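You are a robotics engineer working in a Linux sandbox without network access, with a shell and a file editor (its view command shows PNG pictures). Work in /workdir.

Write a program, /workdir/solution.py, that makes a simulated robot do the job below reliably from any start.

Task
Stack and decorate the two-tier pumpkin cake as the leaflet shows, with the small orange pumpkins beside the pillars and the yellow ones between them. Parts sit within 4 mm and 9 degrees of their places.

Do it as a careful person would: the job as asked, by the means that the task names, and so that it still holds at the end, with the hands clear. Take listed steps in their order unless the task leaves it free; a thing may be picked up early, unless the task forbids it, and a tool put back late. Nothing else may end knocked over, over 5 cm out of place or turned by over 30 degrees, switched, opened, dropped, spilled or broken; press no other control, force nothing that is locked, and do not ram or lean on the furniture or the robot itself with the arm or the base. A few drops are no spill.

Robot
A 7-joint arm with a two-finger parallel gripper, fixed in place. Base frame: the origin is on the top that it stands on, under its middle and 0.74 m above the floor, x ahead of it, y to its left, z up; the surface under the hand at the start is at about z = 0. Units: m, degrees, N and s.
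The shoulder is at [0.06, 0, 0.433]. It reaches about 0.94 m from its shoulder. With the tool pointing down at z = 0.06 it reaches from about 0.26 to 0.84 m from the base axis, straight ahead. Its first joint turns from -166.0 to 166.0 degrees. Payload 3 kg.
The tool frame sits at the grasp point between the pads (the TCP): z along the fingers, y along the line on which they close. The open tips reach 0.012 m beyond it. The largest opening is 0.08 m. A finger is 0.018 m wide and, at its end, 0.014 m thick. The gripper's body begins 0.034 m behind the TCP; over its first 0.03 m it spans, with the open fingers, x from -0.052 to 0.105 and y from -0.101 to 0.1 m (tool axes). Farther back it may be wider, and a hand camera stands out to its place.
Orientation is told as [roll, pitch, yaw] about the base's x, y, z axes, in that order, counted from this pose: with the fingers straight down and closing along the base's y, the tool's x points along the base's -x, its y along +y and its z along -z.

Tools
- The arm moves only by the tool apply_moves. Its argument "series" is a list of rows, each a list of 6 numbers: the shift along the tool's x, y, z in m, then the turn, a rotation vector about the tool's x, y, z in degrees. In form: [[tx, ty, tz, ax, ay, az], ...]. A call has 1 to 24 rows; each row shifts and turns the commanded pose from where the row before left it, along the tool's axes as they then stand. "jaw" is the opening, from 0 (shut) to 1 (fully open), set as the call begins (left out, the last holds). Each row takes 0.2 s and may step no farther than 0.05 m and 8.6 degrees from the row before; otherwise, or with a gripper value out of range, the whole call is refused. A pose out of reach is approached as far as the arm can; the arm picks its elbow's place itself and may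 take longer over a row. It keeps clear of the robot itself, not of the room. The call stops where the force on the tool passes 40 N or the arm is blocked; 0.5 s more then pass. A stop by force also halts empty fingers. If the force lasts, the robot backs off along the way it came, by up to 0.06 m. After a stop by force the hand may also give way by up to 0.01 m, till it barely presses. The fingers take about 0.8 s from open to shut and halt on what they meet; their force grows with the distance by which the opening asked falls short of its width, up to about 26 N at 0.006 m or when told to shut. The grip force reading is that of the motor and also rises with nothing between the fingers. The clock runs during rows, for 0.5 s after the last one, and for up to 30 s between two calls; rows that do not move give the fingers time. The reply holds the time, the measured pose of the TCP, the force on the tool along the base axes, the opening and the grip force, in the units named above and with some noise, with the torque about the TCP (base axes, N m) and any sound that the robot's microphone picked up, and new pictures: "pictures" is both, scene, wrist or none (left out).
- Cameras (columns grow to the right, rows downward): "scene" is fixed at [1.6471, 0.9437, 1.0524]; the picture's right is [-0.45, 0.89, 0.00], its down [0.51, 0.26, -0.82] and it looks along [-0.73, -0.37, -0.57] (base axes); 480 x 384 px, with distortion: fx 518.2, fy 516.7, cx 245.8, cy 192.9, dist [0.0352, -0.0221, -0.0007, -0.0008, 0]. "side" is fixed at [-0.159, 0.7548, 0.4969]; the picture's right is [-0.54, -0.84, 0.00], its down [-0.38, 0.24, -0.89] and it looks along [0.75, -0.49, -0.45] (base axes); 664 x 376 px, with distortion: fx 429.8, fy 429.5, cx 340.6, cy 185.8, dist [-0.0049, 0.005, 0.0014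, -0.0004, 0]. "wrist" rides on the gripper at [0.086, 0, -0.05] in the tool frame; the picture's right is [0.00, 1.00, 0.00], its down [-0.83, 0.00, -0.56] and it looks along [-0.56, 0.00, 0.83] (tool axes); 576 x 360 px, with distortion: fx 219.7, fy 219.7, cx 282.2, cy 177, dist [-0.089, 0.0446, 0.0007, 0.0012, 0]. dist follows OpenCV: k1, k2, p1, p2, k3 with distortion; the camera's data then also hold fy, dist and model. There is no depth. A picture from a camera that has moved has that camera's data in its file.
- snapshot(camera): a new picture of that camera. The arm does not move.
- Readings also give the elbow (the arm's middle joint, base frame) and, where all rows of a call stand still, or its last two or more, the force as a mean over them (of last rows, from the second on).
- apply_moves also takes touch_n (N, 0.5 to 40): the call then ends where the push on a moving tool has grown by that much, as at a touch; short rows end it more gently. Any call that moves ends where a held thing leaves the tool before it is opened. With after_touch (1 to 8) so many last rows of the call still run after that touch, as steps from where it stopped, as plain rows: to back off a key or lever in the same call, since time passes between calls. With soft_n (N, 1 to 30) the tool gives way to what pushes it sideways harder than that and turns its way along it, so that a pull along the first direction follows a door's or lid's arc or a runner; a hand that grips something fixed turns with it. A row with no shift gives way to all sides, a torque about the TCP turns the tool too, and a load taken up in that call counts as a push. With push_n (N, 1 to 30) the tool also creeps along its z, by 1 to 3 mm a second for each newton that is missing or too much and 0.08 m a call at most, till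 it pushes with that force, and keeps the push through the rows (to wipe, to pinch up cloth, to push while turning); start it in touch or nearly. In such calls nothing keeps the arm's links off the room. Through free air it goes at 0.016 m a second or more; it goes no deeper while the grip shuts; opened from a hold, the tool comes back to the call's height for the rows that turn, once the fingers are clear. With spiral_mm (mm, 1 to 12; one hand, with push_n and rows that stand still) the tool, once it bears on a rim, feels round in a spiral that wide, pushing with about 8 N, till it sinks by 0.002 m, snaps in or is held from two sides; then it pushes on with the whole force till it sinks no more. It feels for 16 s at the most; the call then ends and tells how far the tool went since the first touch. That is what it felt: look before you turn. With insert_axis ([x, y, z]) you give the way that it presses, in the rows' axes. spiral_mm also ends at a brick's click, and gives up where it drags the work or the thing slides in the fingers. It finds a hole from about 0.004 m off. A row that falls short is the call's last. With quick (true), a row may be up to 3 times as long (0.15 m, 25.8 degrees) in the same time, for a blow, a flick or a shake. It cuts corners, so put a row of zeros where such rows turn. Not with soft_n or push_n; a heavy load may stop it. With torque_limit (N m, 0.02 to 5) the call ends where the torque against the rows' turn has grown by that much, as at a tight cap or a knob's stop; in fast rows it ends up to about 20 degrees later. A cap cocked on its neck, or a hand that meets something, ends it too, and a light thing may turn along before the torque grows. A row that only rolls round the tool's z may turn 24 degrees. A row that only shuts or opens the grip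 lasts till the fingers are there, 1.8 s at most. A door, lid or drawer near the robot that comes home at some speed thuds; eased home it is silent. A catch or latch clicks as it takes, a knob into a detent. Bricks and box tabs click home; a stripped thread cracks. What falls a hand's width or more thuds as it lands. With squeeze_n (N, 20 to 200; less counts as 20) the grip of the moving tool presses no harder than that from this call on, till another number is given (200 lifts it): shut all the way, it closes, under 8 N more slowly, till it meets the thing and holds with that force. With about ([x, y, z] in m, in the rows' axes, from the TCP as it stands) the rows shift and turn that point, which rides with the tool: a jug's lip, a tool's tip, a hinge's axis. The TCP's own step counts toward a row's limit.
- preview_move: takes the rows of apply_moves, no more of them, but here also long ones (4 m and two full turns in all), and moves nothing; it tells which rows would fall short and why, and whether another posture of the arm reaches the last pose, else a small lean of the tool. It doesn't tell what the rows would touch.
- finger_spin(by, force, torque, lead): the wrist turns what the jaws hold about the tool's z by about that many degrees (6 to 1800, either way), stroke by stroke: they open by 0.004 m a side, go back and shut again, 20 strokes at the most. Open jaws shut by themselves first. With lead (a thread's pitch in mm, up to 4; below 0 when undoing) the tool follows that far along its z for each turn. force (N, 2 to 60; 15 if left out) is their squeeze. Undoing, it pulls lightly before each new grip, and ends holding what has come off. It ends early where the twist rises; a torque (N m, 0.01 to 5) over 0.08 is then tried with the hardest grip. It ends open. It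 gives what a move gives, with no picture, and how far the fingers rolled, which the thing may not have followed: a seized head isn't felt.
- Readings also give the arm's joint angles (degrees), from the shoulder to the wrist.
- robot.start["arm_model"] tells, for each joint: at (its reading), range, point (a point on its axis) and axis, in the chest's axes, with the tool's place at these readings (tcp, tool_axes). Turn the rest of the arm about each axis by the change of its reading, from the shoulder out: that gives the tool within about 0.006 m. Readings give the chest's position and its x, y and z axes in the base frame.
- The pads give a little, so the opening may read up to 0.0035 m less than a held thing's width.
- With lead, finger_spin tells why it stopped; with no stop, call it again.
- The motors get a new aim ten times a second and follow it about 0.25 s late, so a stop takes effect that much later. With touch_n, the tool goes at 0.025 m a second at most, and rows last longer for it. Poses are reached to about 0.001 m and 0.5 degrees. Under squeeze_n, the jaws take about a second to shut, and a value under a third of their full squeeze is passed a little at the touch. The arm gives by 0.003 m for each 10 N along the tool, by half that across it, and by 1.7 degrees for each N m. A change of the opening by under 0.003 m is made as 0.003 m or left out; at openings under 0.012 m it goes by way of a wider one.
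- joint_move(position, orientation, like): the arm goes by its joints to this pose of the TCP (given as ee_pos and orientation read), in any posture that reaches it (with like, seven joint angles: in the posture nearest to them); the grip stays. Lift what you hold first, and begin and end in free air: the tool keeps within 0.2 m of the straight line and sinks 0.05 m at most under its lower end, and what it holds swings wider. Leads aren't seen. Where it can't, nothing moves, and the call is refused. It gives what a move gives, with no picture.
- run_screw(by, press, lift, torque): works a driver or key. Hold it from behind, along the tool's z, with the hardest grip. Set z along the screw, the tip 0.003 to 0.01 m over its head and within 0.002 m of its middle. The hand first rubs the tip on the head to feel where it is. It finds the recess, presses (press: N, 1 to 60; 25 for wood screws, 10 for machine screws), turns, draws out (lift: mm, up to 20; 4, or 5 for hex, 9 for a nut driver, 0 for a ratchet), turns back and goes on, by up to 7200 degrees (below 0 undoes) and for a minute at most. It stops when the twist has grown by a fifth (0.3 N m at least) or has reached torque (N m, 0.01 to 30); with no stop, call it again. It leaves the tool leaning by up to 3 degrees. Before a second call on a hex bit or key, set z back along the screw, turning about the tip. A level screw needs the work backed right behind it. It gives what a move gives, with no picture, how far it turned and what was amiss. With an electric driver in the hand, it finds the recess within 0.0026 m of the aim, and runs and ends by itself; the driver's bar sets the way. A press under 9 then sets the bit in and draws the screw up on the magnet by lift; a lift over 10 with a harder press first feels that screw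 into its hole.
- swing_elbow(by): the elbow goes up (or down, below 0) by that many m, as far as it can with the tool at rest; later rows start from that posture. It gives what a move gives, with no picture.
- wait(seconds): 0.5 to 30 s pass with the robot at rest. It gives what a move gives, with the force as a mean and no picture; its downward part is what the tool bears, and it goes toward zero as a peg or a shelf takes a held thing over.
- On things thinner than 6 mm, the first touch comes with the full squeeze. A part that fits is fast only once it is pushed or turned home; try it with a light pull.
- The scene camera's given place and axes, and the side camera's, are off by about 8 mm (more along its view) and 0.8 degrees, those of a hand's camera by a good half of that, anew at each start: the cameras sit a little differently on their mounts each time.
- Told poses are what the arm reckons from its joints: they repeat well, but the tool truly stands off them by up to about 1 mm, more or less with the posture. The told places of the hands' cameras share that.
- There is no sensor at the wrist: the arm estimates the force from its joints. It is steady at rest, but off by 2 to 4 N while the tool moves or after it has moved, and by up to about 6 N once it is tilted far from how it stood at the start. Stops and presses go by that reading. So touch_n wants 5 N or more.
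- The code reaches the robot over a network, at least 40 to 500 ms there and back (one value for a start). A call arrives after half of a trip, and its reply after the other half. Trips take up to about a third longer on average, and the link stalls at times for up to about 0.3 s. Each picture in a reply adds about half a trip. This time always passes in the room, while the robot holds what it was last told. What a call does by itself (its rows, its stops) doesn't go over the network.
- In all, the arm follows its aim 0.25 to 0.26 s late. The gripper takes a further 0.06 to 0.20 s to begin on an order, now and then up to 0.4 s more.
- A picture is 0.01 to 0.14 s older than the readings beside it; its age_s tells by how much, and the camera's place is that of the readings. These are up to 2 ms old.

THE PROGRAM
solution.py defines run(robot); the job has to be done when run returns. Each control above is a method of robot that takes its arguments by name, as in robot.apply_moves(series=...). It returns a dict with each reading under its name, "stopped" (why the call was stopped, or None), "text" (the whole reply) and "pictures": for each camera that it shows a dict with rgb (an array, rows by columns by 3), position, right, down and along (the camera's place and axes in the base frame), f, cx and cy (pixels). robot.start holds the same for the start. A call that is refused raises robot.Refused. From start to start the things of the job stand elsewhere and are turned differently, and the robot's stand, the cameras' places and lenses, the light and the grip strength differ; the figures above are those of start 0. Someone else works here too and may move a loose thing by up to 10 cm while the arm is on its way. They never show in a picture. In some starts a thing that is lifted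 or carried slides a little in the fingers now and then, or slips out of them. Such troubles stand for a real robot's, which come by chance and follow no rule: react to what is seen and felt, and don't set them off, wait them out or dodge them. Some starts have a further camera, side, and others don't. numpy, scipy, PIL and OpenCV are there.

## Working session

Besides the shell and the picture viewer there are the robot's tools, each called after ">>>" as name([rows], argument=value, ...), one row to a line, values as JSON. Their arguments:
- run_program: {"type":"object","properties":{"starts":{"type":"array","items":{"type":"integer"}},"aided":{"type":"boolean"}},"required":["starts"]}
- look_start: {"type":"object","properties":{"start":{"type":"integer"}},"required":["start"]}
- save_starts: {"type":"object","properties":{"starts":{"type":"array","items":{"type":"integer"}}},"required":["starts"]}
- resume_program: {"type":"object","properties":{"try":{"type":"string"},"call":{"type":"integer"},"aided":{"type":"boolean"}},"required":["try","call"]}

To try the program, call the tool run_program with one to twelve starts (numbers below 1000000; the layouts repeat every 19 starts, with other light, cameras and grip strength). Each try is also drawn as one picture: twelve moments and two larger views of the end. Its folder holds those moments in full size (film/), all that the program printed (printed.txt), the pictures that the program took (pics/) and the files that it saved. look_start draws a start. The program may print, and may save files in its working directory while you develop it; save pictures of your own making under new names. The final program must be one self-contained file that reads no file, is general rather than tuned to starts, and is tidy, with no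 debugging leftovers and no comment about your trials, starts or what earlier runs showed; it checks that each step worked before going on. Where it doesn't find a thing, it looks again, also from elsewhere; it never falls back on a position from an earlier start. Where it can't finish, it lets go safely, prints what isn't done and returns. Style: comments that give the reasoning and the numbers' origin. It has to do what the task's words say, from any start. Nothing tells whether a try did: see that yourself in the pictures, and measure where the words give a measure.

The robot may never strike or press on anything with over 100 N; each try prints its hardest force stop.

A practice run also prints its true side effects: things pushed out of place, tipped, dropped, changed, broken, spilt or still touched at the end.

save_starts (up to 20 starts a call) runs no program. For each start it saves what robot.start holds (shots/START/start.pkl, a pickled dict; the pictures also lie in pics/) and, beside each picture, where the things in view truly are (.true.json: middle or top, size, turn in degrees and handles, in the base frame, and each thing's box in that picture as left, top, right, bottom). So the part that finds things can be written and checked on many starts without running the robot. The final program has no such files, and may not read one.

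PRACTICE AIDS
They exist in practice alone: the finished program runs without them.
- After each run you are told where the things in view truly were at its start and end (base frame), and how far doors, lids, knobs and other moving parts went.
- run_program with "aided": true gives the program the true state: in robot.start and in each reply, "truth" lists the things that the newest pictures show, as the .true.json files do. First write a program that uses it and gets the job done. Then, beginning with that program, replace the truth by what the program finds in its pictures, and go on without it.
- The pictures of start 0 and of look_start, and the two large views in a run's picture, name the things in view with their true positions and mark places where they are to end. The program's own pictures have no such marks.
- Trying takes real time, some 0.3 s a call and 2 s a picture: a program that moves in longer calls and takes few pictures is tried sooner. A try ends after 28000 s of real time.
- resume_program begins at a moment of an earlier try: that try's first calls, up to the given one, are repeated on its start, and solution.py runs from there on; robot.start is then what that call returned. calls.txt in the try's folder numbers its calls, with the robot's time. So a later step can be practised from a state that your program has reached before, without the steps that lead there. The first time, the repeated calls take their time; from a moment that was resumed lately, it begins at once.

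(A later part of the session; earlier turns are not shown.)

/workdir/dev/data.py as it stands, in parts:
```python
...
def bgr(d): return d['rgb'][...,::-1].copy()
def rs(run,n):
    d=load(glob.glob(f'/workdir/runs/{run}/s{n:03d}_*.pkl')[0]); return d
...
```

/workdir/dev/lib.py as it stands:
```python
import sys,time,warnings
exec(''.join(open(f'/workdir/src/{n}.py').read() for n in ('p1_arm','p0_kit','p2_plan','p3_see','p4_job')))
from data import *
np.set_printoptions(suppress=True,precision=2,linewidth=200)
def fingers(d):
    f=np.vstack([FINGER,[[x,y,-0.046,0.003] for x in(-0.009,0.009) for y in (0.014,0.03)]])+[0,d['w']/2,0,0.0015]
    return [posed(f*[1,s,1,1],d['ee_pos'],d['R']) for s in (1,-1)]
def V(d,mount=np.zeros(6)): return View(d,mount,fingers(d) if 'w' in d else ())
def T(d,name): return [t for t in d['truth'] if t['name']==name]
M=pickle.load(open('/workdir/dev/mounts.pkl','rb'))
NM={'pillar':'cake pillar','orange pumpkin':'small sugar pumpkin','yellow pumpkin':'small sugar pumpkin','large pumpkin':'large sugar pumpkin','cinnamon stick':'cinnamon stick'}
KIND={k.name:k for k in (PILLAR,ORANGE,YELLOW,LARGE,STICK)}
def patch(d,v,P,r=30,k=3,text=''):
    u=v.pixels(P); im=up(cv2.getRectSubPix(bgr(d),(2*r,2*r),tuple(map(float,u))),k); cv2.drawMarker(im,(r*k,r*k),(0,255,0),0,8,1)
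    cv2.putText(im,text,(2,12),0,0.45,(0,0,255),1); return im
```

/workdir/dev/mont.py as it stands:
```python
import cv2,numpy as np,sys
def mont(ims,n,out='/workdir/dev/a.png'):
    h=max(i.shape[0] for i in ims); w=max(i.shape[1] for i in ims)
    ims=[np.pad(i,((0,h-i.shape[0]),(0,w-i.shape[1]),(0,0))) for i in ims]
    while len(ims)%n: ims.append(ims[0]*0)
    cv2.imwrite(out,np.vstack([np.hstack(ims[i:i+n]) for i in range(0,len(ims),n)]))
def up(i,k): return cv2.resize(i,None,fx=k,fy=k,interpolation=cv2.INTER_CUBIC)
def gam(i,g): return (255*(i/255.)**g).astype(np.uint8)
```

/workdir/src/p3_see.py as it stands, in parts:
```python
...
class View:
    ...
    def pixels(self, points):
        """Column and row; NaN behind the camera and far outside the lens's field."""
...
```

```bash
cd /workdir; cat src/p3_see.py | tail -n +331; cat dev/debug.py dev/drop.py dev/mk.sh dev/sum.sh
```

```text
    tip, frame = guess[0], part_frame(guess[1], side)
    centre, edges = tip + pivot * frame[2], part_edges(view, kind, tip, frame)

    def moved(points, x):
        return centre + x[:3] @ frame + Rotation.from_rotvec(x[3:] @ frame[:2]).apply(points - centre)

    x, share = fit_edges(view, None, lambda x: (view.pixels(moved(edges[0], x)), edges[1]), spreads, 3.0) if edges else (None, 0)
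    if x is None:
        return PartFit(*guess[:2], 0.0)
    end, ahead = moved(np.array([tip, tip + frame[2]]), x)
    return PartFit(end, ahead - end, share)


def rod_pattern(kind, z):
    """Lying along x. Nothing here is as rich in blue as a pillar, or as poor in it as the stick."""
    half = (kind.top - kind.foot) / 2
    spine = np.array([[x * (half - 0.005), 0, z] for x in np.linspace(-1, 1, 8)])
    pairs = [(piece, piece + [0, s * (kind.radius + 0.004), 0]) for piece in np.split(spine, 4) for s in (-1, 1)]
    pairs += [(spine[:1], spine[:1] - [0.013, 0, 0]), (spine[-1:], spine[-1:] + [0.013, 0, 0])]
    if kind is PILLAR:
        return [Term('pale', spine)] + [Term('B', on, off, 25.0) for on, off in pairs]
    return [Term('red', spine)] + [Term('B', off, on, 25.0) for on, off in pairs]


def find_lying(view, kind, near, reach, ground):
    """Where such a part seems to lie on that height: a list of (middle, yaw)."""
    z = ground + kind.radius
    if kind in (PILLAR, STICK):
        pattern, step, turn = rod_pattern(kind, z), 0.001 + kind.radius / 2, 0.3 / (kind.top - kind.foot) * 2
    else:
        pattern, step, turn = pumpkin_pattern(kind, z, quarters=4), 0.004, 0.0
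    poses = grid(near, reach, step, np.arange(0, 180, turn or 180))
    found = search(view, pattern, poses, step, turn, least=0.9, spacing=0.02, count=12)
    return [(at_height(p, z), yaw) for p, yaw, _ in found if pumpkin_kind(view, kind, at_height(p, z)) is kind]


def fit_lying(views, kind, sightings):
    """The pose of a fallen part from what `find_lying` gave in views from two sides; None if it isn't one."""
    rays = [np.eye(3) - np.outer(*[unit(p - view.origin)] * 2) for view, (p, _) in zip(views, sightings)]
    middle = np.linalg.solve(sum(rays), sum(ray @ view.origin for ray, view in zip(rays, views)))
    if kind in (PILLAR, STICK):
        pivot, yaws, tilts = (kind.top - kind.foot) / 2, [yaw + end for _, yaw in sightings for end in (0, 180)], (82, 90, 98)
    else:
        pivot, yaws, tilts = belly(kind)[0] - kind.foot, range(0, 360, 10), (20, 45, *RESTING_TILTS)
    axes = [turned('yz', [tilt, yaw]) @ UP for tilt in tilts for yaw in yaws]
    best, least = None, 0.6
    for guess in clearest(views, kind, [(middle - pivot * axis, axis) for axis in axes], 5):
        fits = [guess]
        for view in views * 3:      # each view settles what lies across its line of sight
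            fits.append(fit_part(view, kind, fits[-1], np.cross(UP, guess[1]), pivot, [0.0015] * 3 + [0.08] * 2))
        share = np.mean([fit.share for fit in fits[-2:]])
        if share > least:
            best, least = fits[-1], share
    return best


def on_blue(view, poses):
    """The poses that have a blue board around them."""
    return poses[match(view, [Term('blue', circle(0.03, BOARD_TOP, 8))], poses) > 0.3]


CAKE_PATTERN = [Term('pale', np.vstack([circle(r, CAKE_TOP) for r in (0.06, 0.095)]), circle(0.122, CAKE_TOP, 24)),
                Term('vivid', circle(0.115, 0.004, 24), None, 0.3)]     # the gold board shows on the near side
CAKE_FROM_ABOVE = [Term('pale', inner, outer, 0.6)      # an edge in each quarter, unlike a corner of the leaflet
                   for inner, outer in zip(*(np.split(circle(r, CAKE_TOP, 24), 4) for r in (0.09, 0.122)))]
TIER_PATTERN = [Term('pale', circle(0.03, PEDESTAL_TOP + TIER_HEIGHT, 8)),
                Term('pale', circle(0.061, PEDESTAL_TOP + PLATE_THICKNESS, 16), circle(0.08, PEDESTAL_TOP, 16), 0.7),
                Term('blue', circle(0.09, 0.03, 16), None, 0.6)]


def cake_marks(filled):
    """The dark round marks of the large tier: (place, height, radius) of empty holes and pillar mouths."""
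    return [(p, PILLAR_TOP, PILLAR_MOUTH) if p in filled else (p, CAKE_TOP, HOLES[p.kind])
            for p in PLACES if p.kind is PILLAR or p not in filled]


def sight_marks(view, cake, filled, reach=0.004):
    """Where the picture shows those marks: {place: point}."""
    points = {place: find_hole(view, at_height(cake.hole(place), z), radius, reach) for place, z, radius in cake_marks(filled)}
    return {place: point for place, point in points.items() if point is not None}


def find_cake(view, near, reach, filled):
    """The large tier: roughly by its outline, then by its marks and the pumpkins on it."""
    unturned = Disc(np.zeros(3), 0.0)
    marks = [(at_height(unturned.hole(place), z), radius) for place, z, radius in cake_marks(filled)]
    pattern = [Term('shade', np.vstack([p + circle(0.4 * r, 0, round(r / 0.0015)) for p, r in marks]),
                    np.vstack([p + circle(r + 0.002, 0, round(r / 0.001)) for p, r in marks]))]
    pumpkins = [unturned.hole(place) + 0.01 * UP for place in filled if place.kind is not PILLAR]
    if pumpkins:
        pattern.append(Term('vivid', np.vstack([p + circle(0.006, 0, 4) for p in pumpkins])))
    for rough, _, _ in search(view, CAKE_PATTERN[:1], grid(near, reach, 0.008), 0.008, least=0.5):
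        for middle, yaw, _ in search(view, pattern, grid(rough, 0.015, 0.003, np.arange(0, 360, 4)), 0.003, 4):
            seen = sight_marks(view, Disc(middle, yaw), filled, 0.006)
            if len(seen) >= 3:
                fit = least_squares(lambda x: np.ravel([(Disc(at_height(x, 0), x[2]).hole(place) - p)[:2] * 1e3
                                                        for place, p in seen.items()]), [*middle[:2], yaw], loss='soft_l1')
                return Disc(at_height(fit.x, 0), fit.x[2])
    return None


def find_tier(view, near, reach):
    """The small tier on its pedestal, seen from above: roughly by its plate, then by its hole."""
    for rough, _, _ in search(view, TIER_PATTERN, grid(near, reach, 0.008), 0.008, least=0.7):
        hole = find_hole(view, at_height(rough, PEDESTAL_TOP + TIER_HEIGHT), PICK_HOLE, 0.014)
        return None if hole is None else at_height(hole, 0)
    return None


def calibrate(views, cakes, filled):
    """The camera's mount and the cake's pose that explain the marks in all views, and the misfit.

    `cakes`: the cake as each view shows it. The mount is told to about 5 mm and 0.5 degrees, each
    pose is off by about 0.4 mm on its own, and a mark is found to 0.15 pixels.
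    """
    sightings = []
    for view, cake in zip(views, cakes):
        marks = sight_marks(view, cake._replace(yaw=cakes[0].yaw + wrap(cake.yaw - cakes[0].yaw, 120)), filled, 0.007)
        sightings.append((list(marks), [p[2] for p in marks.values()], view.pixels(list(marks.values()))))

    def errors(x):
        disc, parts = Disc(at_height(x[6:8], 0), x[8]), [x[:3] / 0.005, x[3:6] / 0.008, x[9:] / 0.0004]
        for view, (places, heights, pixels), own in zip(views, sightings, x[9:].reshape(-1, 3)):
            view.remount(x[:6])
            points = np.array([at_height(disc.hole(p), z) for p, z in zip(places, heights)])
            parts.append((view.pixels(points + own) - pixels).ravel() / 0.15)
        return np.concatenate(parts)

    x = np.r_[np.zeros(6), cakes[0].middle[:2], cakes[0].yaw, np.zeros(3 * len(views))]
    fit = least_squares(errors, x, x_scale=np.r_[[0.001] * 8, 0.3, [0.001] * 3 * len(views)], loss='soft_l1', f_scale=2)
    return fit.x[:6], Disc(at_height(fit.x[6:8], 0), fit.x[8]), np.percentile(np.abs(fit.fun), 85)


def fit_tier(view, middle, axis, squashed=0.0):
    """The small tier seen from the side, by its layers, within 5 mm and 6 degrees of the guess.

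    Returns the middle of its underside, its axis and the share of its height lost in a grip, or None.
    """
    to_camera = view.origin - middle
    front = unit(to_camera - (to_camera @ axis) * axis)
    frame = np.array([front, np.cross(axis, front), axis])
    tangent = np.arccos(min(1.0, TIER_RADIUS / (to_camera @ front)))
    # (angle from the front, height, 1 or -1 where the edge faces up or down and 0 on the silhouette)
    edges = np.array([(a, z, s) for z, s in CREAM_EDGES for a in 0.8 * tangent * np.linspace(-1, 1, 7)]
                     + [(s * tangent, z, 0) for z in SPONGE_HEIGHTS for s in (-1, 1)])
    angle, height, upward = edges.T[:, :, None]
    radial = np.c_[np.cos(angle), np.sin(angle), 0 * angle]
    steps = 0, np.where(upward, np.cross(UP, radial), UP), np.where(upward, upward * UP, radial)
    span = max(2.0, 0.004 * view.focal[0] / (np.linalg.norm(to_camera) - TIER_RADIUS / 2))

    def axes(x):
        return Rotation.from_rotvec([x[3], x[4], 0]).as_matrix().T @ frame

    def outline(x):
        points = TIER_RADIUS * radial + (height - (squashed + x[5]) * (height - TIER_HEIGHT / 2)) * UP
        pixels, beside, beyond = (view.pixels(guess + x[:3] + (points + 0.001 * step) @ axes(x)) for step in steps)
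        return pixels, edge_normals(pixels, beside, beyond)

    best, least = None, 0.75
    for guess in middle + 0.004 * np.vstack([np.zeros(3), frame[::-1], -frame[::-1]]):
        x, share = fit_edges(view, 'sponge', outline, [0.004] * 3 + [0.08] * 2 + [0.001 + squashed / 4], span)
        if share > least:
            best, least = (guess + x[:3], axes(x)[2], squashed + x[5]), share
    return best


def sits_on_pillars(view, cake):
    """A peg on a pillar's rim would hold that side 12 mm up, which tilts the tier by 10 degrees."""
    seat = at_height(cake.middle, PILLAR_TOP)
    fit = fit_tier(view, seat, UP)
    return fit is not None and np.linalg.norm(fit[0] - seat) < 0.004 and fit[1][2] > np.cos(np.radians(3))


def board_edges(margin, count):
    """Points `margin` outside the tier board's edges, from its pedestal, and their outward normals."""
    (x0, y0), (x1, y1) = TIER_BOARD
    xs, ys = np.linspace(x0 + 0.02, x1 - 0.02, count), np.linspace(y0 + 0.02, y1 - 0.02, count)
    rows = np.array([(x, y, 0, 0, s, 0) for y, s in ((y0, -1), (y1, 1)) for x in xs]
                    + [(x, y, 0, s, 0, 0) for x, s in ((x0, -1), (x1, 1)) for y in ys])
    return rows[:, :3] + margin * rows[:, 3:] + BOARD_TOP * UP, rows[:, 3:]


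def find_board(view, near):
    """The pedestal's place, and the azimuth from there toward the pillars' end of the board."""
    pattern = [Term('blue', board_edges(-0.012, 10)[0], board_edges(0.016, 10)[0])]
    for middle, yaw, _ in search(view, pattern, grid(near, 0.016, 0.008, np.arange(0, 360, 4)), 0.008, 4, least=0.6):
        points, normals = board_edges(0.0, 14)
        facing = normals @ turned('z', yaw).T @ (view.origin - middle) > (points * normals).sum(axis=1)
        points[facing, 2] = 0.0         # where the board's side shows, the blue ends on the table

        def outline(x):
            pixels, beside, beyond = (view.pixels(middle + at_height(x, 0) + (points + step) @ turned('z', yaw + x[2]).T)
                                      for step in (0, 0.001 * np.cross(normals, UP), 0.001 * normals))
            return pixels, edge_normals(pixels, beside, beyond)

        x, share = fit_edges(view, 'bluish', outline, [0.005, 0.005, 2.0], 6.0)
        if share > 0.6:
            return Pose(middle + at_height(x, 0), yaw + x[2])
    return None


def on_leaflet(across, up):
    """Points on the leaflet's face, from the middle of its lower edge; it leans back along x."""
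    return np.array([[s * np.sin(np.radians(LEAFLET_LEAN)), y, s * np.cos(np.radians(LEAFLET_LEAN))]
                     for y in across for s in up])


def find_leaflet(view, middle, near=None, least=0.8):
    """The middle of the leaflet's lower edge and its yaw. It is white on wood and faces the cake."""
    half, heights = LEAFLET_SIZE[0] / 2, np.linspace(0.02, 0.16, 6)
    row = np.linspace(-half + 0.02, half - 0.02, 16)
    pattern = [Term('neutral', on_leaflet(row, [0.014]), on_leaflet(row, [0]) - [0.014, 0, 0]),
               Term('neutral', on_leaflet([0.014 - half, half - 0.014], heights),
                    on_leaflet([-0.016 - half, half + 0.016], heights))]
    if near:
        poses = grid(near.middle, 0.036, 0.012, near.yaw + np.arange(-8, 9, 4))
    else:
        poses = grid(middle, 0.33, 0.012, np.arange(-32, 33, 4))
        poses[:, 2] += azimuth_of(poses[:, :2].T - middle[:2, None])
    for foot, yaw, _ in search(view, pattern, poses, 0.012, 4, least=least):
        return Pose(foot, yaw)
    return None


def blue_patches(view, middle):
    """The two boards that flank the cake, each as the points of the table that it covers."""
    poses = grid(middle, 0.5, 0.02)
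    side = round(len(poses) ** 0.5)
    blue = view.read('blue', view.pixels(poses + BOARD_TOP * UP)).reshape(side, side) > 0.5
    count, labels = cv2.connectedComponents(cv2.dilate(blue.astype(np.uint8), np.ones((2, 2))))
    patches = [poses[((labels == label) & blue).ravel()] for label in range(1, count)]
    patches = [p for p in patches if len(p) > 25 and apart(p.mean(axis=0), middle) < 0.45]
    return sorted(patches, key=len)[-2:]


def stands_in(view, kind, hole):
    """Whether the picture shows the part where it is when fully sunk into that hole."""
    rise = hole[2] - kind.sunk - kind.foot
    if kind is PILLAR:
        return find_hole(view, at_height(hole, kind.top + rise), PILLAR_MOUTH, 0.003) is not None
    if kind is STICK:
        heights = kind.top + rise - np.array([0.003, 0.008, 0.013])
        pattern = [Term('shade', along(heights, (-0.001, 0.001)), along(heights, (-0.008, 0.008)))]
    else:
        pattern = pumpkin_pattern(kind, belly(kind)[0] + rise)
    return bool(search(view, pattern, grid(hole, 0.002, 0.002), 0.001, least=0.7))


# ---- development wrapper (not part of the final program)
import pickle, sys, time, traceback, warnings
np.set_printoptions(suppress=True, precision=1, linewidth=200)
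_log = open('log.txt', 'w'); _all = open('all.txt', 'w'); _S = dict(n=0, calls=0, job=None, truth={})
def L(*a):
    j = _S['job']; print('%5.0f c%d' % (j.arm.reply['clock'], _S['calls']), *a, file=_log, flush=True)
class _Counted:
    def __init__(s, r): s._r = r; s.start = r.start; s.Refused = r.Refused
    def __getattr__(s, n):
        f = getattr(s._r, n)
        def g(**k):
            r = f(**k); _S['calls'] += 1
            if n != 'snapshot': print(_S['calls'], n[:5], len(k.get('series', [])), 'jaw %.4f' % (k['jaw'] * .08) if 'jaw' in k else '', r['clock'], r['ee_pos'], r['orientation'], r['contact_force'], r['grip_width'], r['grip_force'], (r.get('stopped') or '')[:40], file=_all, flush=True)
            if r.get('stopped'): L('   STOP', n, r['stopped'][:70], r.get('contact_force'))
            for key in ('sound', 'sounds'):
                if r.get(key): L('   SOUND', r[key])
            return r
        return g
_pic = Arm.picture
def _picture(self):
    pic = _pic(self); f = sys._getframe(1); names = []
    while f: names.append(f.f_code.co_name); f = f.f_back
    tag = [n for n in names if n not in ('view', 'look_at', 'w', '<genexpr>', '<lambda>', '<listcomp>')][0].replace('_', '')
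    j = _S['job']; d = dict(pic); del d['rgb']
    d.update(ee_pos=self.p, R=self.R, truth=self.reply.get('truth'), w=self.width, tag=tag, mount=j.mount, png=cv2.imencode('.png', pic['rgb'])[1],
             held=j.held and ((j.held.kind.name, j.held.tip, j.held.axis) if isinstance(j.held, Grip) else tuple(j.held)))
    pickle.dump(d, open(f"s{_S['n']:03d}_{tag}.pkl", 'wb')); _S['n'] += 1; _S['now'] = d['truth'] or []
    for t in _S['now']:
        if t['name'] in ('large cake tier', 'cake leaflet', 'tier board', 'decoration board', 'small cake tier'):
            o = _S['truth'].get(t['name']); _S['truth'][t['name']] = t
            if o and t['name'] != 'small cake tier' and (np.abs(np.array(o['centre']) - t['centre']).max() > 0.0015 or abs(wrap(o['yaw'] - t['yaw'])) > 1.5):
                L('   CHANGE', t['name'], o['centre'], o['yaw'], '->', t['centre'], t['yaw'])
    return pic
Arm.picture = _picture
_NM = {'pillar': 'cake pillar', 'orange pumpkin': 'small sugar pumpkin', 'yellow pumpkin': 'small sugar pumpkin', 'large pumpkin': 'large sugar pumpkin', 'cinnamon stick': 'cinnamon stick'}
def _near(kind, p):
    c = [t for t in _S.get('now', []) if t['name'] == _NM[kind.name]]
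    return min(c, key=lambda t: np.linalg.norm(np.array(t['centre']) - p)) if c else None
def _inhand(j):
    g = j.held; k = g.kind; m = j.arm.p + j.arm.R @ (g.tip + g.axis * (k.top - k.foot) / 2); t = _near(k, m)
    return t and (j.arm.R.T @ (t['centre'] - m) * 1e3, t['tilt'])
def _lying(k, f):
    m = f.tip + f.axis * (k.top - k.foot) / 2; t = _near(k, m)
    return t and (m * 1e3, 'err', (t['centre'] - m) * 1e3, 'tilt', round(np.degrees(np.arccos(f.axis[2]))), t['tilt'], 'share', round(f.share, 2))
def _tier(j):
    t = _S['truth'].get('small cake tier'); return t and (t['centre'], t['yaw'], t['tilt'])
def _placed(j, r, place):
    h = j.table.cake.hole(place) if place.ring else at_height(j.table.cake.middle, 0.2); t = _near(place.kind, h)
    return t and ((t['centre'] - h)[:2] * 1e3, t['foot_top_z'], t['tilt'])
_after = dict(
    glance=lambda j, r: (j.table.cake, j.table.leaflet), overview=lambda j, r: (j.table.cake.middle * 1e3, j.table.leaflet.middle * 1e3, [len(p) for p in j.table.patches]),
    calibrate=lambda j, r: (j.mount * 1e3, j.table.cake.middle * 1e3, round(j.table.cake.yaw, 1)), locate_cake=lambda j, r: (j.table.cake.middle * 1e3, round(j.table.cake.yaw, 1)),
    look_at_boards=lambda j, r: ([k.name for k in j.missing()], len(j.table.waiting), j.table.tier is not None, 'pics', _S['n']),
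    pick=lambda j, r, k: (k.name, j.arm.width, np.round(j.arm.q)), come_over=lambda j, r, p: (_inhand(j), 'slid', (j.held.tip - j.origin.note.tip) * 1e3, (j.held.axis - j.origin.note.axis) * 57.3), enters=lambda j, r, *a: r or None or 'MISS',
    find_fallen=lambda j, r, k: (k.name, _lying(k, r[0])), pick_up=lambda j, r, k: (j.arm.width, round(lean_of(j.held.axis)), j.held.tip * 1e3), confirm=lambda j, r, p: '', add_part=lambda j, r, p: True, survey=lambda j, r: True,
    set_in=_placed, measure_tier=lambda j, r: ((j.table.tier - j.table.board.middle) * 1e3, round(j.table.board.yaw, 1), _tier(j)),
    sight_held_tier=lambda j, r: (j.held.middle * 1e3, j.held.axis * 57.3, round(j.held.offset), j.arm.width, j.arm.squeeze, _tier(j), np.round(j.arm.q)),
    sandwich_force=lambda j, r: (j.sandwich, j.arm.width, round(r, 1)), return_tier=lambda j, r: '', stack_tier=lambda j, r: _tier(j), put_back=lambda j, r: '', back_off=lambda j, r: '')
def _wrap(name, after):
    f = getattr(Job, name)
    def w(self, *a, **k):
        try: r = f(self, *a, **k)
        except Exception as e:
            if not getattr(e, 'told', 0):
                e.told = 1; L('TROUBLE in', name, e, 'pic', _S['n'] - 1); print('TROUBLE', name, str(e)[:60])
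                if not isinstance(e, Trouble): print('EXCEPTION'); L(traceback.format_exc())
            raise
        try: s = after(self, r, *a)
        except Exception as e: s = repr(e)
        if s is not True: L(name, *(s if isinstance(s, tuple) else [s]))
        return r
    setattr(Job, name, w)
for _n, _a in _after.items():
    if hasattr(Job, _n): _wrap(_n, _a)
def run(robot):
    _S['job'] = job = Job(_Counted(robot)); t0 = time.process_time()
    job.run(); L('END cpu %.0f' % (time.process_time() - t0))
for _n in ('PILLAR', 'ORANGE', 'YELLOW', 'LARGE', 'STICK'): _S[globals()[_n].name] = _n
Kind.__repr__ = lambda k: _S[k.name]
def _save(name):
    f = getattr(Job, name)
    def w(self, *a):
        with np.printoptions(precision=7, threshold=99999, suppress=True):
            open(f"state{_S['calls']:03d}_{name}.txt", 'w').write(repr(dict(table=vars(self.table), mount=self.mount, calibrated=self.calibrated, held=self.held, origin=self.origin and self.origin._replace(balls=[np.array([[0, 0, 0, 0.]])] * 5), lost_at=self.lost_at, strength=self.strength)))
        return f(self, *a)
    setattr(Job, name, w)
for _n in ('add_part', 'stack_tier', 'take_tier', 'set_in', 'survey', 'sight_held_tier'): _save(_n)
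def restore(robot, text):
    _S['job'] = job = Job(_Counted(robot)); s = eval(text, dict(globals(), array=np.array))
    vars(job.table).update(s.pop('table')); vars(job).update(s); return job
def tr(robot, name='small cake tier'):
    for c in ('wrist', 'scene'):
        o = [t for t in robot.snapshot(camera=c)['truth'] if t['name'] == name]
        if o: return o[0]
_pick = Job.pick; _S['dropped'] = 0; _S['want'] = False
def _dpick(job, kind):
    _pick(job, kind)
    if not _S['want']: return
    _S['want'] = False; arm = job.arm; a = arm.p; b = job.table.cake.middle; rng = _S['rng']
    share = rng.uniform(0.1, 0.6) if rng.random() < 0.8 else rng.uniform(0.6, 0.8)
    p = at_height(a + share * (b - a), max(a[2], 0.13 + 0.09 * (kind is PILLAR) + 0.08 * (kind in (LARGE, STICK))) + rng.uniform(0, 0.02))
    if p[1] > 0.33: p[1] = 0.33
    R = turned('z', rng.uniform(-20, 20)) @ arm.R @ turned('y', 12 * (kind is PILLAR))
    q = job.planner.posture(p, R, arm.q)
    if q is not None: job.travel(Way(0, [(p, R)], None, q=q))
    arm.jaws(kind.opening); arm.jaws(0.0); L('DROP', kind.name, arm.p * 1e3); job.check_hold()
Job.pick = _dpick
def run(robot):
    _S['job'] = job = Job(_Counted(robot)); _S['rng'] = np.random.default_rng(int(robot.start['ee_pos'][0] * 1e4) + SEED)
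    job.glance()
    for place in PLACES:
        _S['want'] = True
        try: job.attempt(job.add_part, place); L('DONE', place.kind.name)
        except Trouble as e:
            L('GAVE UP', place.kind.name, e); print('GAVE UP', place.kind.name)
            try: job.get_clear(True)
            except Trouble: job.held = None; job.arm.jaws(0.06)
            job.lost_at = None
            break
cd /workdir; cat src/p1_arm.py src/p0_kit.py src/p2_plan.py src/p3_see.py src/p4_job.py src/p5_run.py "$@" > solution.py; python -m py_compile solution.py
# sum.sh run : the tier's closing and the troubles of each start
cd /workdir/runs; for d in $1_*; do echo "== $d"; awk '/jaw 0.04[0-9]4|jaw 0.04[0-9]5/{f=1;n=0} f{printf "%s%.1f/%s%s ", ($4=="jaw"?"["$5"]":""), ($4=="jaw"?$16:$14)*1000, ($4=="jaw"?$17:$15), (/stopped/?"S":""); if(++n>26||/jaw 0.08/){print ""; f=0}}' $d/all.txt; grep "sight_held" $d/log.txt | sed 's/.*tier \[ *\([^]]*\)\] \[ *\([^]]*\)\].*/(\1;\2)/' | tr -s ' \n' ' '; echo; grep "TROUBLE\|CHANGE\|SOUND" $d/log.txt | cut -c1-150; done
```

```bash
cd /workdir/dev; cat ed.py t11.py; sed -n 1,60p data.py; ls ../runs/177_start0 ../runs/177_start1 | tr '\n' ' '; cut -c1-220 ../runs/177_start0/log.txt | head -50
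```

```text
class Ed:
    def __init__(s,n): s.p=f'/workdir/src/{n}.py'; s.s=open(s.p).read()
    def __call__(s,a,b):
        assert s.s.count(a)==1,(s.s.count(a),a)
        s.s=s.s.replace(a,b); open(s.p,'w').write(s.s)
    def between(s,a,b,new):
        i=s.s.index(a); j=s.s.index(b,i) if b else len(s.s); s.s=s.s[:i]+new+s.s[j:]; open(s.p,'w').write(s.s)
from lib import *
ims=[]
for run,n in (('175_start0',18),('175_start0',34),('175_start12',33),('175_start12',39)):
        d=rs(run,n); v=V(d,d['mount']); near=d['position']+np.array(d['along'])*0.3; im=bgr(d)
        for kind in (PILLAR,ORANGE,YELLOW,LARGE,STICK):
            for p,y in find_lying(v,kind,near,0.2,0.006):
                u=tuple(v.pixels(p).astype(int).tolist()); cv2.putText(im,kind.name[0],(u[0]-4,u[1]+4),0,0.5,(0,255,0),1)
                if kind in (PILLAR,STICK):
                    h=(kind.top-kind.foot)/2*heading(y); a,b=v.pixels([p-h,p+h]).astype(int).tolist(); cv2.line(im,a,b,(255,0,255),1)
        ims.append(im)
mont(ims,2)
import pickle,glob,cv2,numpy as np
from mont import *
def files(s,tag='*'): return sorted(glob.glob(f'/workdir/runs/06[56]_start{s}/s???_{tag}.pkl'))
def load(f):
    d=pickle.load(open(f,'rb')); d['rgb']=cv2.imdecode(d['png'],1); return d
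def shots(s,tag='*'): return [load(f) for f in files(s,tag)]
def start(s): return pickle.load(open(f'/workdir/shots/{s}/start.pkl','rb'))
def bgr(d): return d['rgb'][...,::-1].copy()
def rs(run,n):
    d=load(glob.glob(f'/workdir/runs/{run}/s{n:03d}_*.pkl')[0]); return d
def show(items,n=3,k=1):
    ims=[]
    for run,i in items:
        d=rs(run,i); im=up(bgr(d),k) if k!=1 else bgr(d); cv2.putText(im,f"{run} {i} {d['tag']}",(2,14),0,0.5,(0,0,255),1); ims.append(im)
    mont(ims,n)
../runs/177_start0: all.txt calls.txt film film.png log.txt pics printed.txt s000_overview.pkl s001_calibrate.pkl s002_calibrate.pkl s003_calibrate.pkl s004_calibrate.pkl s005_lookatboards.pkl s006_lookatboards.pkl s007_pick.pkl s008_fallencandidates.pkl s009_findfallen.pkl s010_findfallen.pkl s011_sightheldpart.pkl s012_sightheldpart.pkl s013_fallencandidates.pkl s014_findfallen.pkl s015_findfallen.pkl s016_sightheldpart.pkl s017_overview.pkl s018_locatecake.pkl s019_lookatboards.pkl s020_lookatboards.pkl s021_sightheldpart.pkl s022_fallencandidates.pkl s023_findfallen.pkl s024_findfallen.pkl s025_overview.pkl s026_overview.pkl s027_fallencandidates.pkl s028_findfallen.pkl s029_findfallen.pkl s030_sightheldpart.pkl s031_locatecake.pkl s032_sightheldpart.pkl solution.py state000_survey.txt state014_add_part.txt state025_add_part.txt state038_set_in.txt state067_add_part.txt state080_set_in.txt state105_survey.txt state113_add_part.txt state113_set_in.txt state135_add_part.txt state148_set_in.txt state148_survey.txt state160_add_part.txt state173_set_in.txt  ../runs/177_start1: all.txt calls.txt film film.png log.txt pics printed.txt s000_overview.pkl s001_calibrate.pkl s002_calibrate.pkl s003_calibrate.pkl s004_calibrate.pkl s005_lookatboards.pkl s006_lookatboards.pkl s007_pick.pkl s008_fallencandidates.pkl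 s009_findfallen.pkl s010_findfallen.pkl s011_sightheldpart.pkl s012_overview.pkl s013_locatecake.pkl s014_lookatboards.pkl s015_lookatboards.pkl s016_lookatboards.pkl s017_sightheldpart.pkl s018_fallencandidates.pkl s019_findfallen.pkl s020_findfallen.pkl s021_overview.pkl s022_locatecake.pkl s023_lookatboards.pkl s024_lookatboards.pkl s025_lookatboards.pkl s026_lookatboards.pkl s027_lookatboards.pkl s028_lookatboards.pkl s029_lookatboards.pkl s030_lookatboards.pkl s031_pick.pkl s032_sightheldpart.pkl s033_setin.pkl s034_pick.pkl s035_fallencandidates.pkl s036_findfallen.pkl s037_findfallen.pkl s038_overview.pkl s039_locatecake.pkl s040_lookatboards.pkl s041_lookatboards.pkl s042_lookatboards.pkl s043_lookatboards.pkl s044_lookatboards.pkl s045_lookatboards.pkl s046_lookatboards.pkl s047_lookatboards.pkl s048_fallencandidates.pkl s049_fallencandidates.pkl s050_findfallen.pkl s051_findfallen.pkl s052_overview.pkl s053_locatecake.pkl s054_lookatboards.pkl s055_lookatboards.pkl s056_lookatboards.pkl s057_lookatboards.pkl s058_lookatboards.pkl s059_lookatboards.pkl s060_lookatboards.pkl s061_lookatboards.pkl s062_fallencandidates.pkl s063_fallencandidates.pkl s064_findfallen.pkl s065_findfallen.pkl s066_overview.pkl s067_locatecake.pkl s068_lookatboards.pkl s069_lookatboards.pkl s070_lookatboards.pkl s071_lookatboards.pkl s072_lookatboards.pkl s073_lookatboards.pkl s074_lookatboards.pkl s075_lookatboards.pkl s076_pick.pkl s077_overview.pkl s078_locatecake.pkl s079_lookatboards.pkl s080_lookatboards.pkl s081_lookatboards.pkl s082_lookatboards.pkl s083_lookatboards.pkl s084_lookatboards.pkl s085_lookatboards.pkl s086_lookatboards.pkl s087_fallencandidates.pkl s088_fallencandidates.pkl s089_findfallen.pkl s090_findfallen.pkl s091_overview.pkl s092_locatecake.pkl s093_lookatboards.pkl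 s094_lookatboards.pkl s095_lookatboards.pkl s096_lookatboards.pkl s097_lookatboards.pkl s098_lookatboards.pkl s099_lookatboards.pkl s100_lookatboards.pkl s101_pick.pkl solution.py state000_survey.txt state014_add_part.txt state025_add_part.txt state038_set_in.txt state054_survey.txt state064_add_part.txt state064_set_in.txt state086_add_part.txt state092_survey.txt state112_add_part.txt state120_set_in.txt state138_add_part.txt state149_add_part.txt state155_survey.txt state175_add_part.txt state183_survey.txt state203_add_part.txt state211_survey.txt state231_add_part.txt state234_survey.txt state254_add_part.txt state262_survey.txt state282_add_part.txt     0 c0 glance Disc(middle=array([0.4, 0.2, 0. ]), yaw=0.0) Pose(middle=array([0.4, 0. , 0. ]), yaw=np.float64(-92.42366562500267))
    4 c2 overview [462.  253.9   0. ] [463.2  76.6   0. ] [87, 107]
   24 c10 calibrate [-3.8  0.6 -8.1 -5.2  3.4  3.3] [464.5 255.1   0. ] 149.9
   31 c14 look_at_boards [] 11 True pics 7
   46 c22 pick pillar 0.0155 [ 28.  43.   1.  98.   8.  25. -23.]
   51 c25 DROP pillar [565.1 301.  222.1]
   51 c25 TROUBLE in add_part the pillar is not in the fingers pic 7
   51 c25 back_off 
   64 c31 find_fallen pillar (array([618.9, 326.2,  25.2]), 'err', array([-0.9, -1.2, -6.2]), 'tilt', 101, 90, 'share', np.float64(0.72))
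   78 c38 pick_up 0.014 -101 [-99.1   0.  -10.3]
   90 c45 come_over (array([ 4.3, -1. , -1.4]), 1) slid [-6.2  1.7 18.7] [  1.   -0.3 -10.5]
  104 c57    STOP apply_moves stopped in row 2: the force on the tool changed by as much as was aske [2.0, -6.5, -0.8]
  107 c58 TROUBLE in set_in the pillar stuck in its hole pic 12
  109 c59 back_off 
  127 c67 put_back 
  143 c73 find_fallen pillar (array([641.4, 294.7,  18.9]), 'err', array([ 0.6, -0.7, -0.9]), 'tilt', 79, 79, 'share', np.float64(0.85))
  158 c80 pick_up 0.014 -89 [-101.    -0.     2.2]
  167 c84 come_over (array([ 2.3, -1.7, -4.3]), 1) slid [-2.2  1.5  5.8] [0. 0. 0.]
  180 c95 enters MISS
  190 c103    STOP apply_moves stopped in row 2: the force on the tool changed by as much as was aske [1.4, -6.7, -1.0]
  192 c104 TROUBLE in set_in the pillar stuck in its hole pic 16
  194 c105 back_off 
  198 c107 overview [464.8 256.9   0. ] [461.9  75.6   0. ] [98, 114]
  200 c109 locate_cake [464.3 255.4   0. ] 269.9
  208 c113 look_at_boards [] 10 True pics 21
  212 c115 come_over (array([ 5.1,  1.8, -6.6]), 1) slid [-4.5 -1.8  6.4] [0. 0. 0.]
  224 c125    STOP apply_moves stopped in row 2: the force on the tool changed by as much as was aske [0.2, -1.7, -0.4]
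  226 c126 TROUBLE in set_in the pillar stuck in its hole pic 21
  229 c127 back_off 
  248 c135 put_back 
  263 c141 find_fallen pillar (array([644.7, 292.5,  18.4]), 'err', array([ 0.3, -0.5, -0.4]), 'tilt', 102, 79, 'share', np.float64(0.95))
  275 c148 pick_up 0.0144 122 [ 85.6   0.  -44.6]
  275 c148 TROUBLE in come_over there is no free way to the hole pic 24
  275 c148 back_off 
  282 c153    STOP joint_move the arm was blocked (forearm on something outside); the commanded pose [-2.2, 5.1, -0.7]
  285 c153 TROUBLE in overview the arm was stopped (the arm was blocked (forearm on something outside); the commanded pose is now the measured one) pic 26
  285 c153 back_off 
  300 c160 put_back 
  314 c166 find_fallen pillar (array([643.9, 291.3,  19.6]), 'err', array([ 1.1, -0.3, -1.6]), 'tilt', 82, 79, 'share', np.float64(0.92))
  334 c173 pick_up 0.014 -92 [-100.9    0.    -0.5]
  348 c180 locate_cake [464.3 255.2   0. ] 269.9
  352 c183 come_over (array([ 7.2,  1.2, -9. ]), 3) slid [-7.7 -1.7  9.8] [0. 0. 0.]
  366 c195    STOP apply_moves stopped in row 2: the force on the tool changed by as much as was aske [0.3, -2.2, -0.2]
  369 c196 TROUBLE in set_in the pillar stuck in its hole pic 32
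  369 c196 GAVE UP pillar the pillar stuck in its hole
  371 c197 back_off 
  391 c205 put_back 
```

```bash
cd /workdir/dev; cat lib.py; cat > t12.py <<'E'
from lib import *
ims=[]
for run,ns in (('177_start0',(9,10,14,15,23,24,28,29)),('177_start1',(9,10,19,20,36,37,50,51))):
    for n in ns:
        d=rs(run,n); v=V(d,d['mount']); c=[t for t in d['truth'] if t['name']=='cake pillar' and t['tilt']>30]
        if not c: print(run,n,'none'); continue
        t=c[0]; u=v.pixels(np.array(t['centre'])).astype(int); im=np.pad(bgr(d),((100,100),(100,100),(0,0)))[u[1]+20:u[1]+180,u[0]+20:u[0]+180]
        im=up(im,2); cv2.putText(im,f"{n} {t['tilt']} {t['yaw']}",(2,14),0,0.5,(0,0,255),1); ims.append(im)
print(t)
mont(ims,4)
E
python t12.py
```

```text
import sys,time,warnings
exec(''.join(open(f'/workdir/src/{n}.py').read() for n in ('p1_arm','p0_kit','p2_plan','p3_see','p4_job')))
from data import *
np.set_printoptions(suppress=True,precision=2,linewidth=200)
def fingers(d):
    f=np.vstack([FINGER,[[x,y,-0.046,0.003] for x in(-0.009,0.009) for y in (0.014,0.03)]])+[0,d['w']/2,0,0.0015]
    return [posed(f*[1,s,1,1],d['ee_pos'],d['R']) for s in (1,-1)]
def V(d,mount=np.zeros(6)): return View(d,mount,fingers(d) if 'w' in d else ())
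def T(d,name): return [t for t in d['truth'] if t['name']==name]
M=pickle.load(open('/workdir/dev/mounts.pkl','rb'))
NM={'pillar':'cake pillar','orange pumpkin':'small sugar pumpkin','yellow pumpkin':'small sugar pumpkin','large pumpkin':'large sugar pumpkin','cinnamon stick':'cinnamon stick'}
KIND={k.name:k for k in (PILLAR,ORANGE,YELLOW,LARGE,STICK)}
def patch(d,v,P,r=30,k=3,text=''):
    u=v.pixels(P); im=up(cv2.getRectSubPix(bgr(d),(2*r,2*r),tuple(map(float,u))),k); cv2.drawMarker(im,(r*k,r*k),(0,255,0),0,8,1)
    cv2.putText(im,text,(2,12),0,0.45,(0,0,255),1); return im
{'name': 'cake pillar', 'centre': [0.687, -0.323, 0.019], 'size': [0.016, 0.016, 0.115], 'yaw': 112.0, 'tilt': 90, 'foot_top_z': [0.009, 0.03]}
```

View /workdir/dev/a.png

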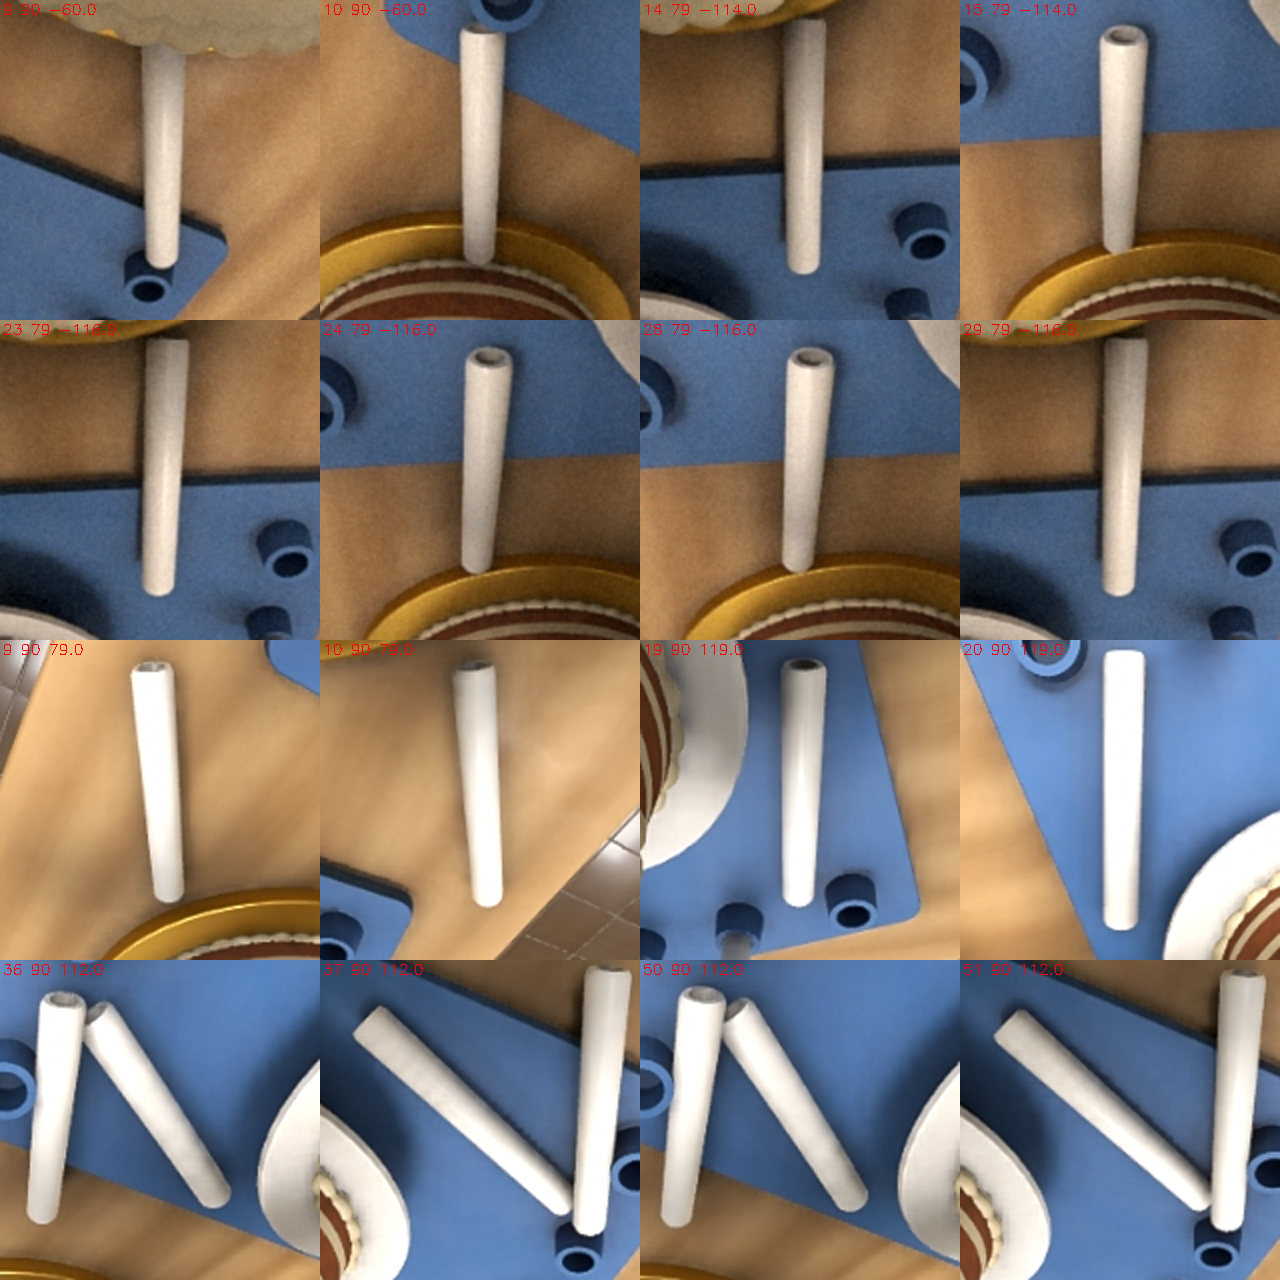

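```bash
cd /workdir/dev; cut -c1-170 ../runs/177_start1/log.txt | grep -v "back_off\|overview\|locate_cake" | sed -n 4,34p
```

```text
   41 c22 pick pillar 0.0154 [-20.  43.  -1.  98. -12.  26.  34.]
   45 c25 DROP pillar [ 606.6 -226.4  222.3]
   45 c25 TROUBLE in add_part the pillar is not in the fingers pic 7
   61 c31 find_fallen pillar (array([ 672.6, -166.7,    6.3]), 'err', array([-2.6,  0.7,  0.7]), 'tilt', 92, 90, 'share', np.float64(0.96))
   77 c38 pick_up 0.0143 -92 [-100.9   -0.     4.8]
   87 c42 come_over (array([ 4.6,  0.9, -4.3]), 5) slid [-6.7 -0.5  7.6] [-0.  0. -0.]
   98 c52    STOP apply_moves stopped in row 5: the force on the tool changed by as much as was aske [-0.3, -0.6, -0.9]
  102 c53 TROUBLE in set_in the pillar stuck in its hole pic 11
  104 c54 TROUBLE in put_back no free path for the arm pic 11
  125 c64 look_at_boards [] 10 True pics 17
  133 c67 come_over (array([ 8.3, -0.3, -5.5]), 6) slid [-10.4   0.5   9.5] [-0.  0. -0.]
  144 c77    STOP apply_moves stopped in row 2: the force on the tool changed by as much as was aske [2.0, -1.1, -2.7]
  147 c78 TROUBLE in set_in the pillar stuck in its hole pic 17
  165 c86 put_back 
  179 c92 find_fallen pillar (array([ 683.8, -318.4,   16.4]), 'err', array([0.2, 0.4, 2.6]), 'tilt', 94, 90, 'share', np.float64(1.0))
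  179 c92 TROUBLE in pick_up there is no free way to the fallen pillar pic 20
  230 c112 look_at_boards ['pillar'] 10 True pics 31
  243 c120 pick pillar 0.0154 [-22.  53.  -1.  80.  -2.  32.   9.]
  248 c122 come_over (array([ 0.6,  0.8, -0.6]), 0) slid [ 0.8 -0.9  0.8] [0. 0. 0.]
  268 c138 set_in [-1.1 -0.4] [0.012, 0.127] 0
  268 c138 DONE pillar
  281 c146 pick pillar 0.0147 [-25.  68.   0.  50.   4.  46. -12.]
  286 c149 DROP pillar [ 648.  -265.6  221.1]
  286 c149 TROUBLE in add_part the pillar is not in the fingers pic 34
  301 c155 find_fallen pillar (array([ 698.4, -275.6,   27.7]), 'err', array([-2.4,  1.6, -5.7]), 'tilt', 94, 84, 'share', np.float64(0.85))
  301 c155 TROUBLE in pick_up there is no free way to the fallen pillar pic 37
  350 c175 look_at_boards ['pillar'] 8 True pics 48
  368 c183 find_fallen pillar (array([ 697.6, -275.3,   25.2]), 'err', array([-1.6,  1.3, -3.2]), 'tilt', 106, 84, 'share', np.float64(0.81))
  368 c183 TROUBLE in pick_up there is no free way to the fallen pillar pic 51
  416 c203 look_at_boards ['pillar'] 10 True pics 62
  438 c211 find_fallen pillar (array([ 697.5, -275.1,   25.1]), 'err', array([-1.5,  1.1, -3.1]), 'tilt', 107, 84, 'share', np.float64(0.87))
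```

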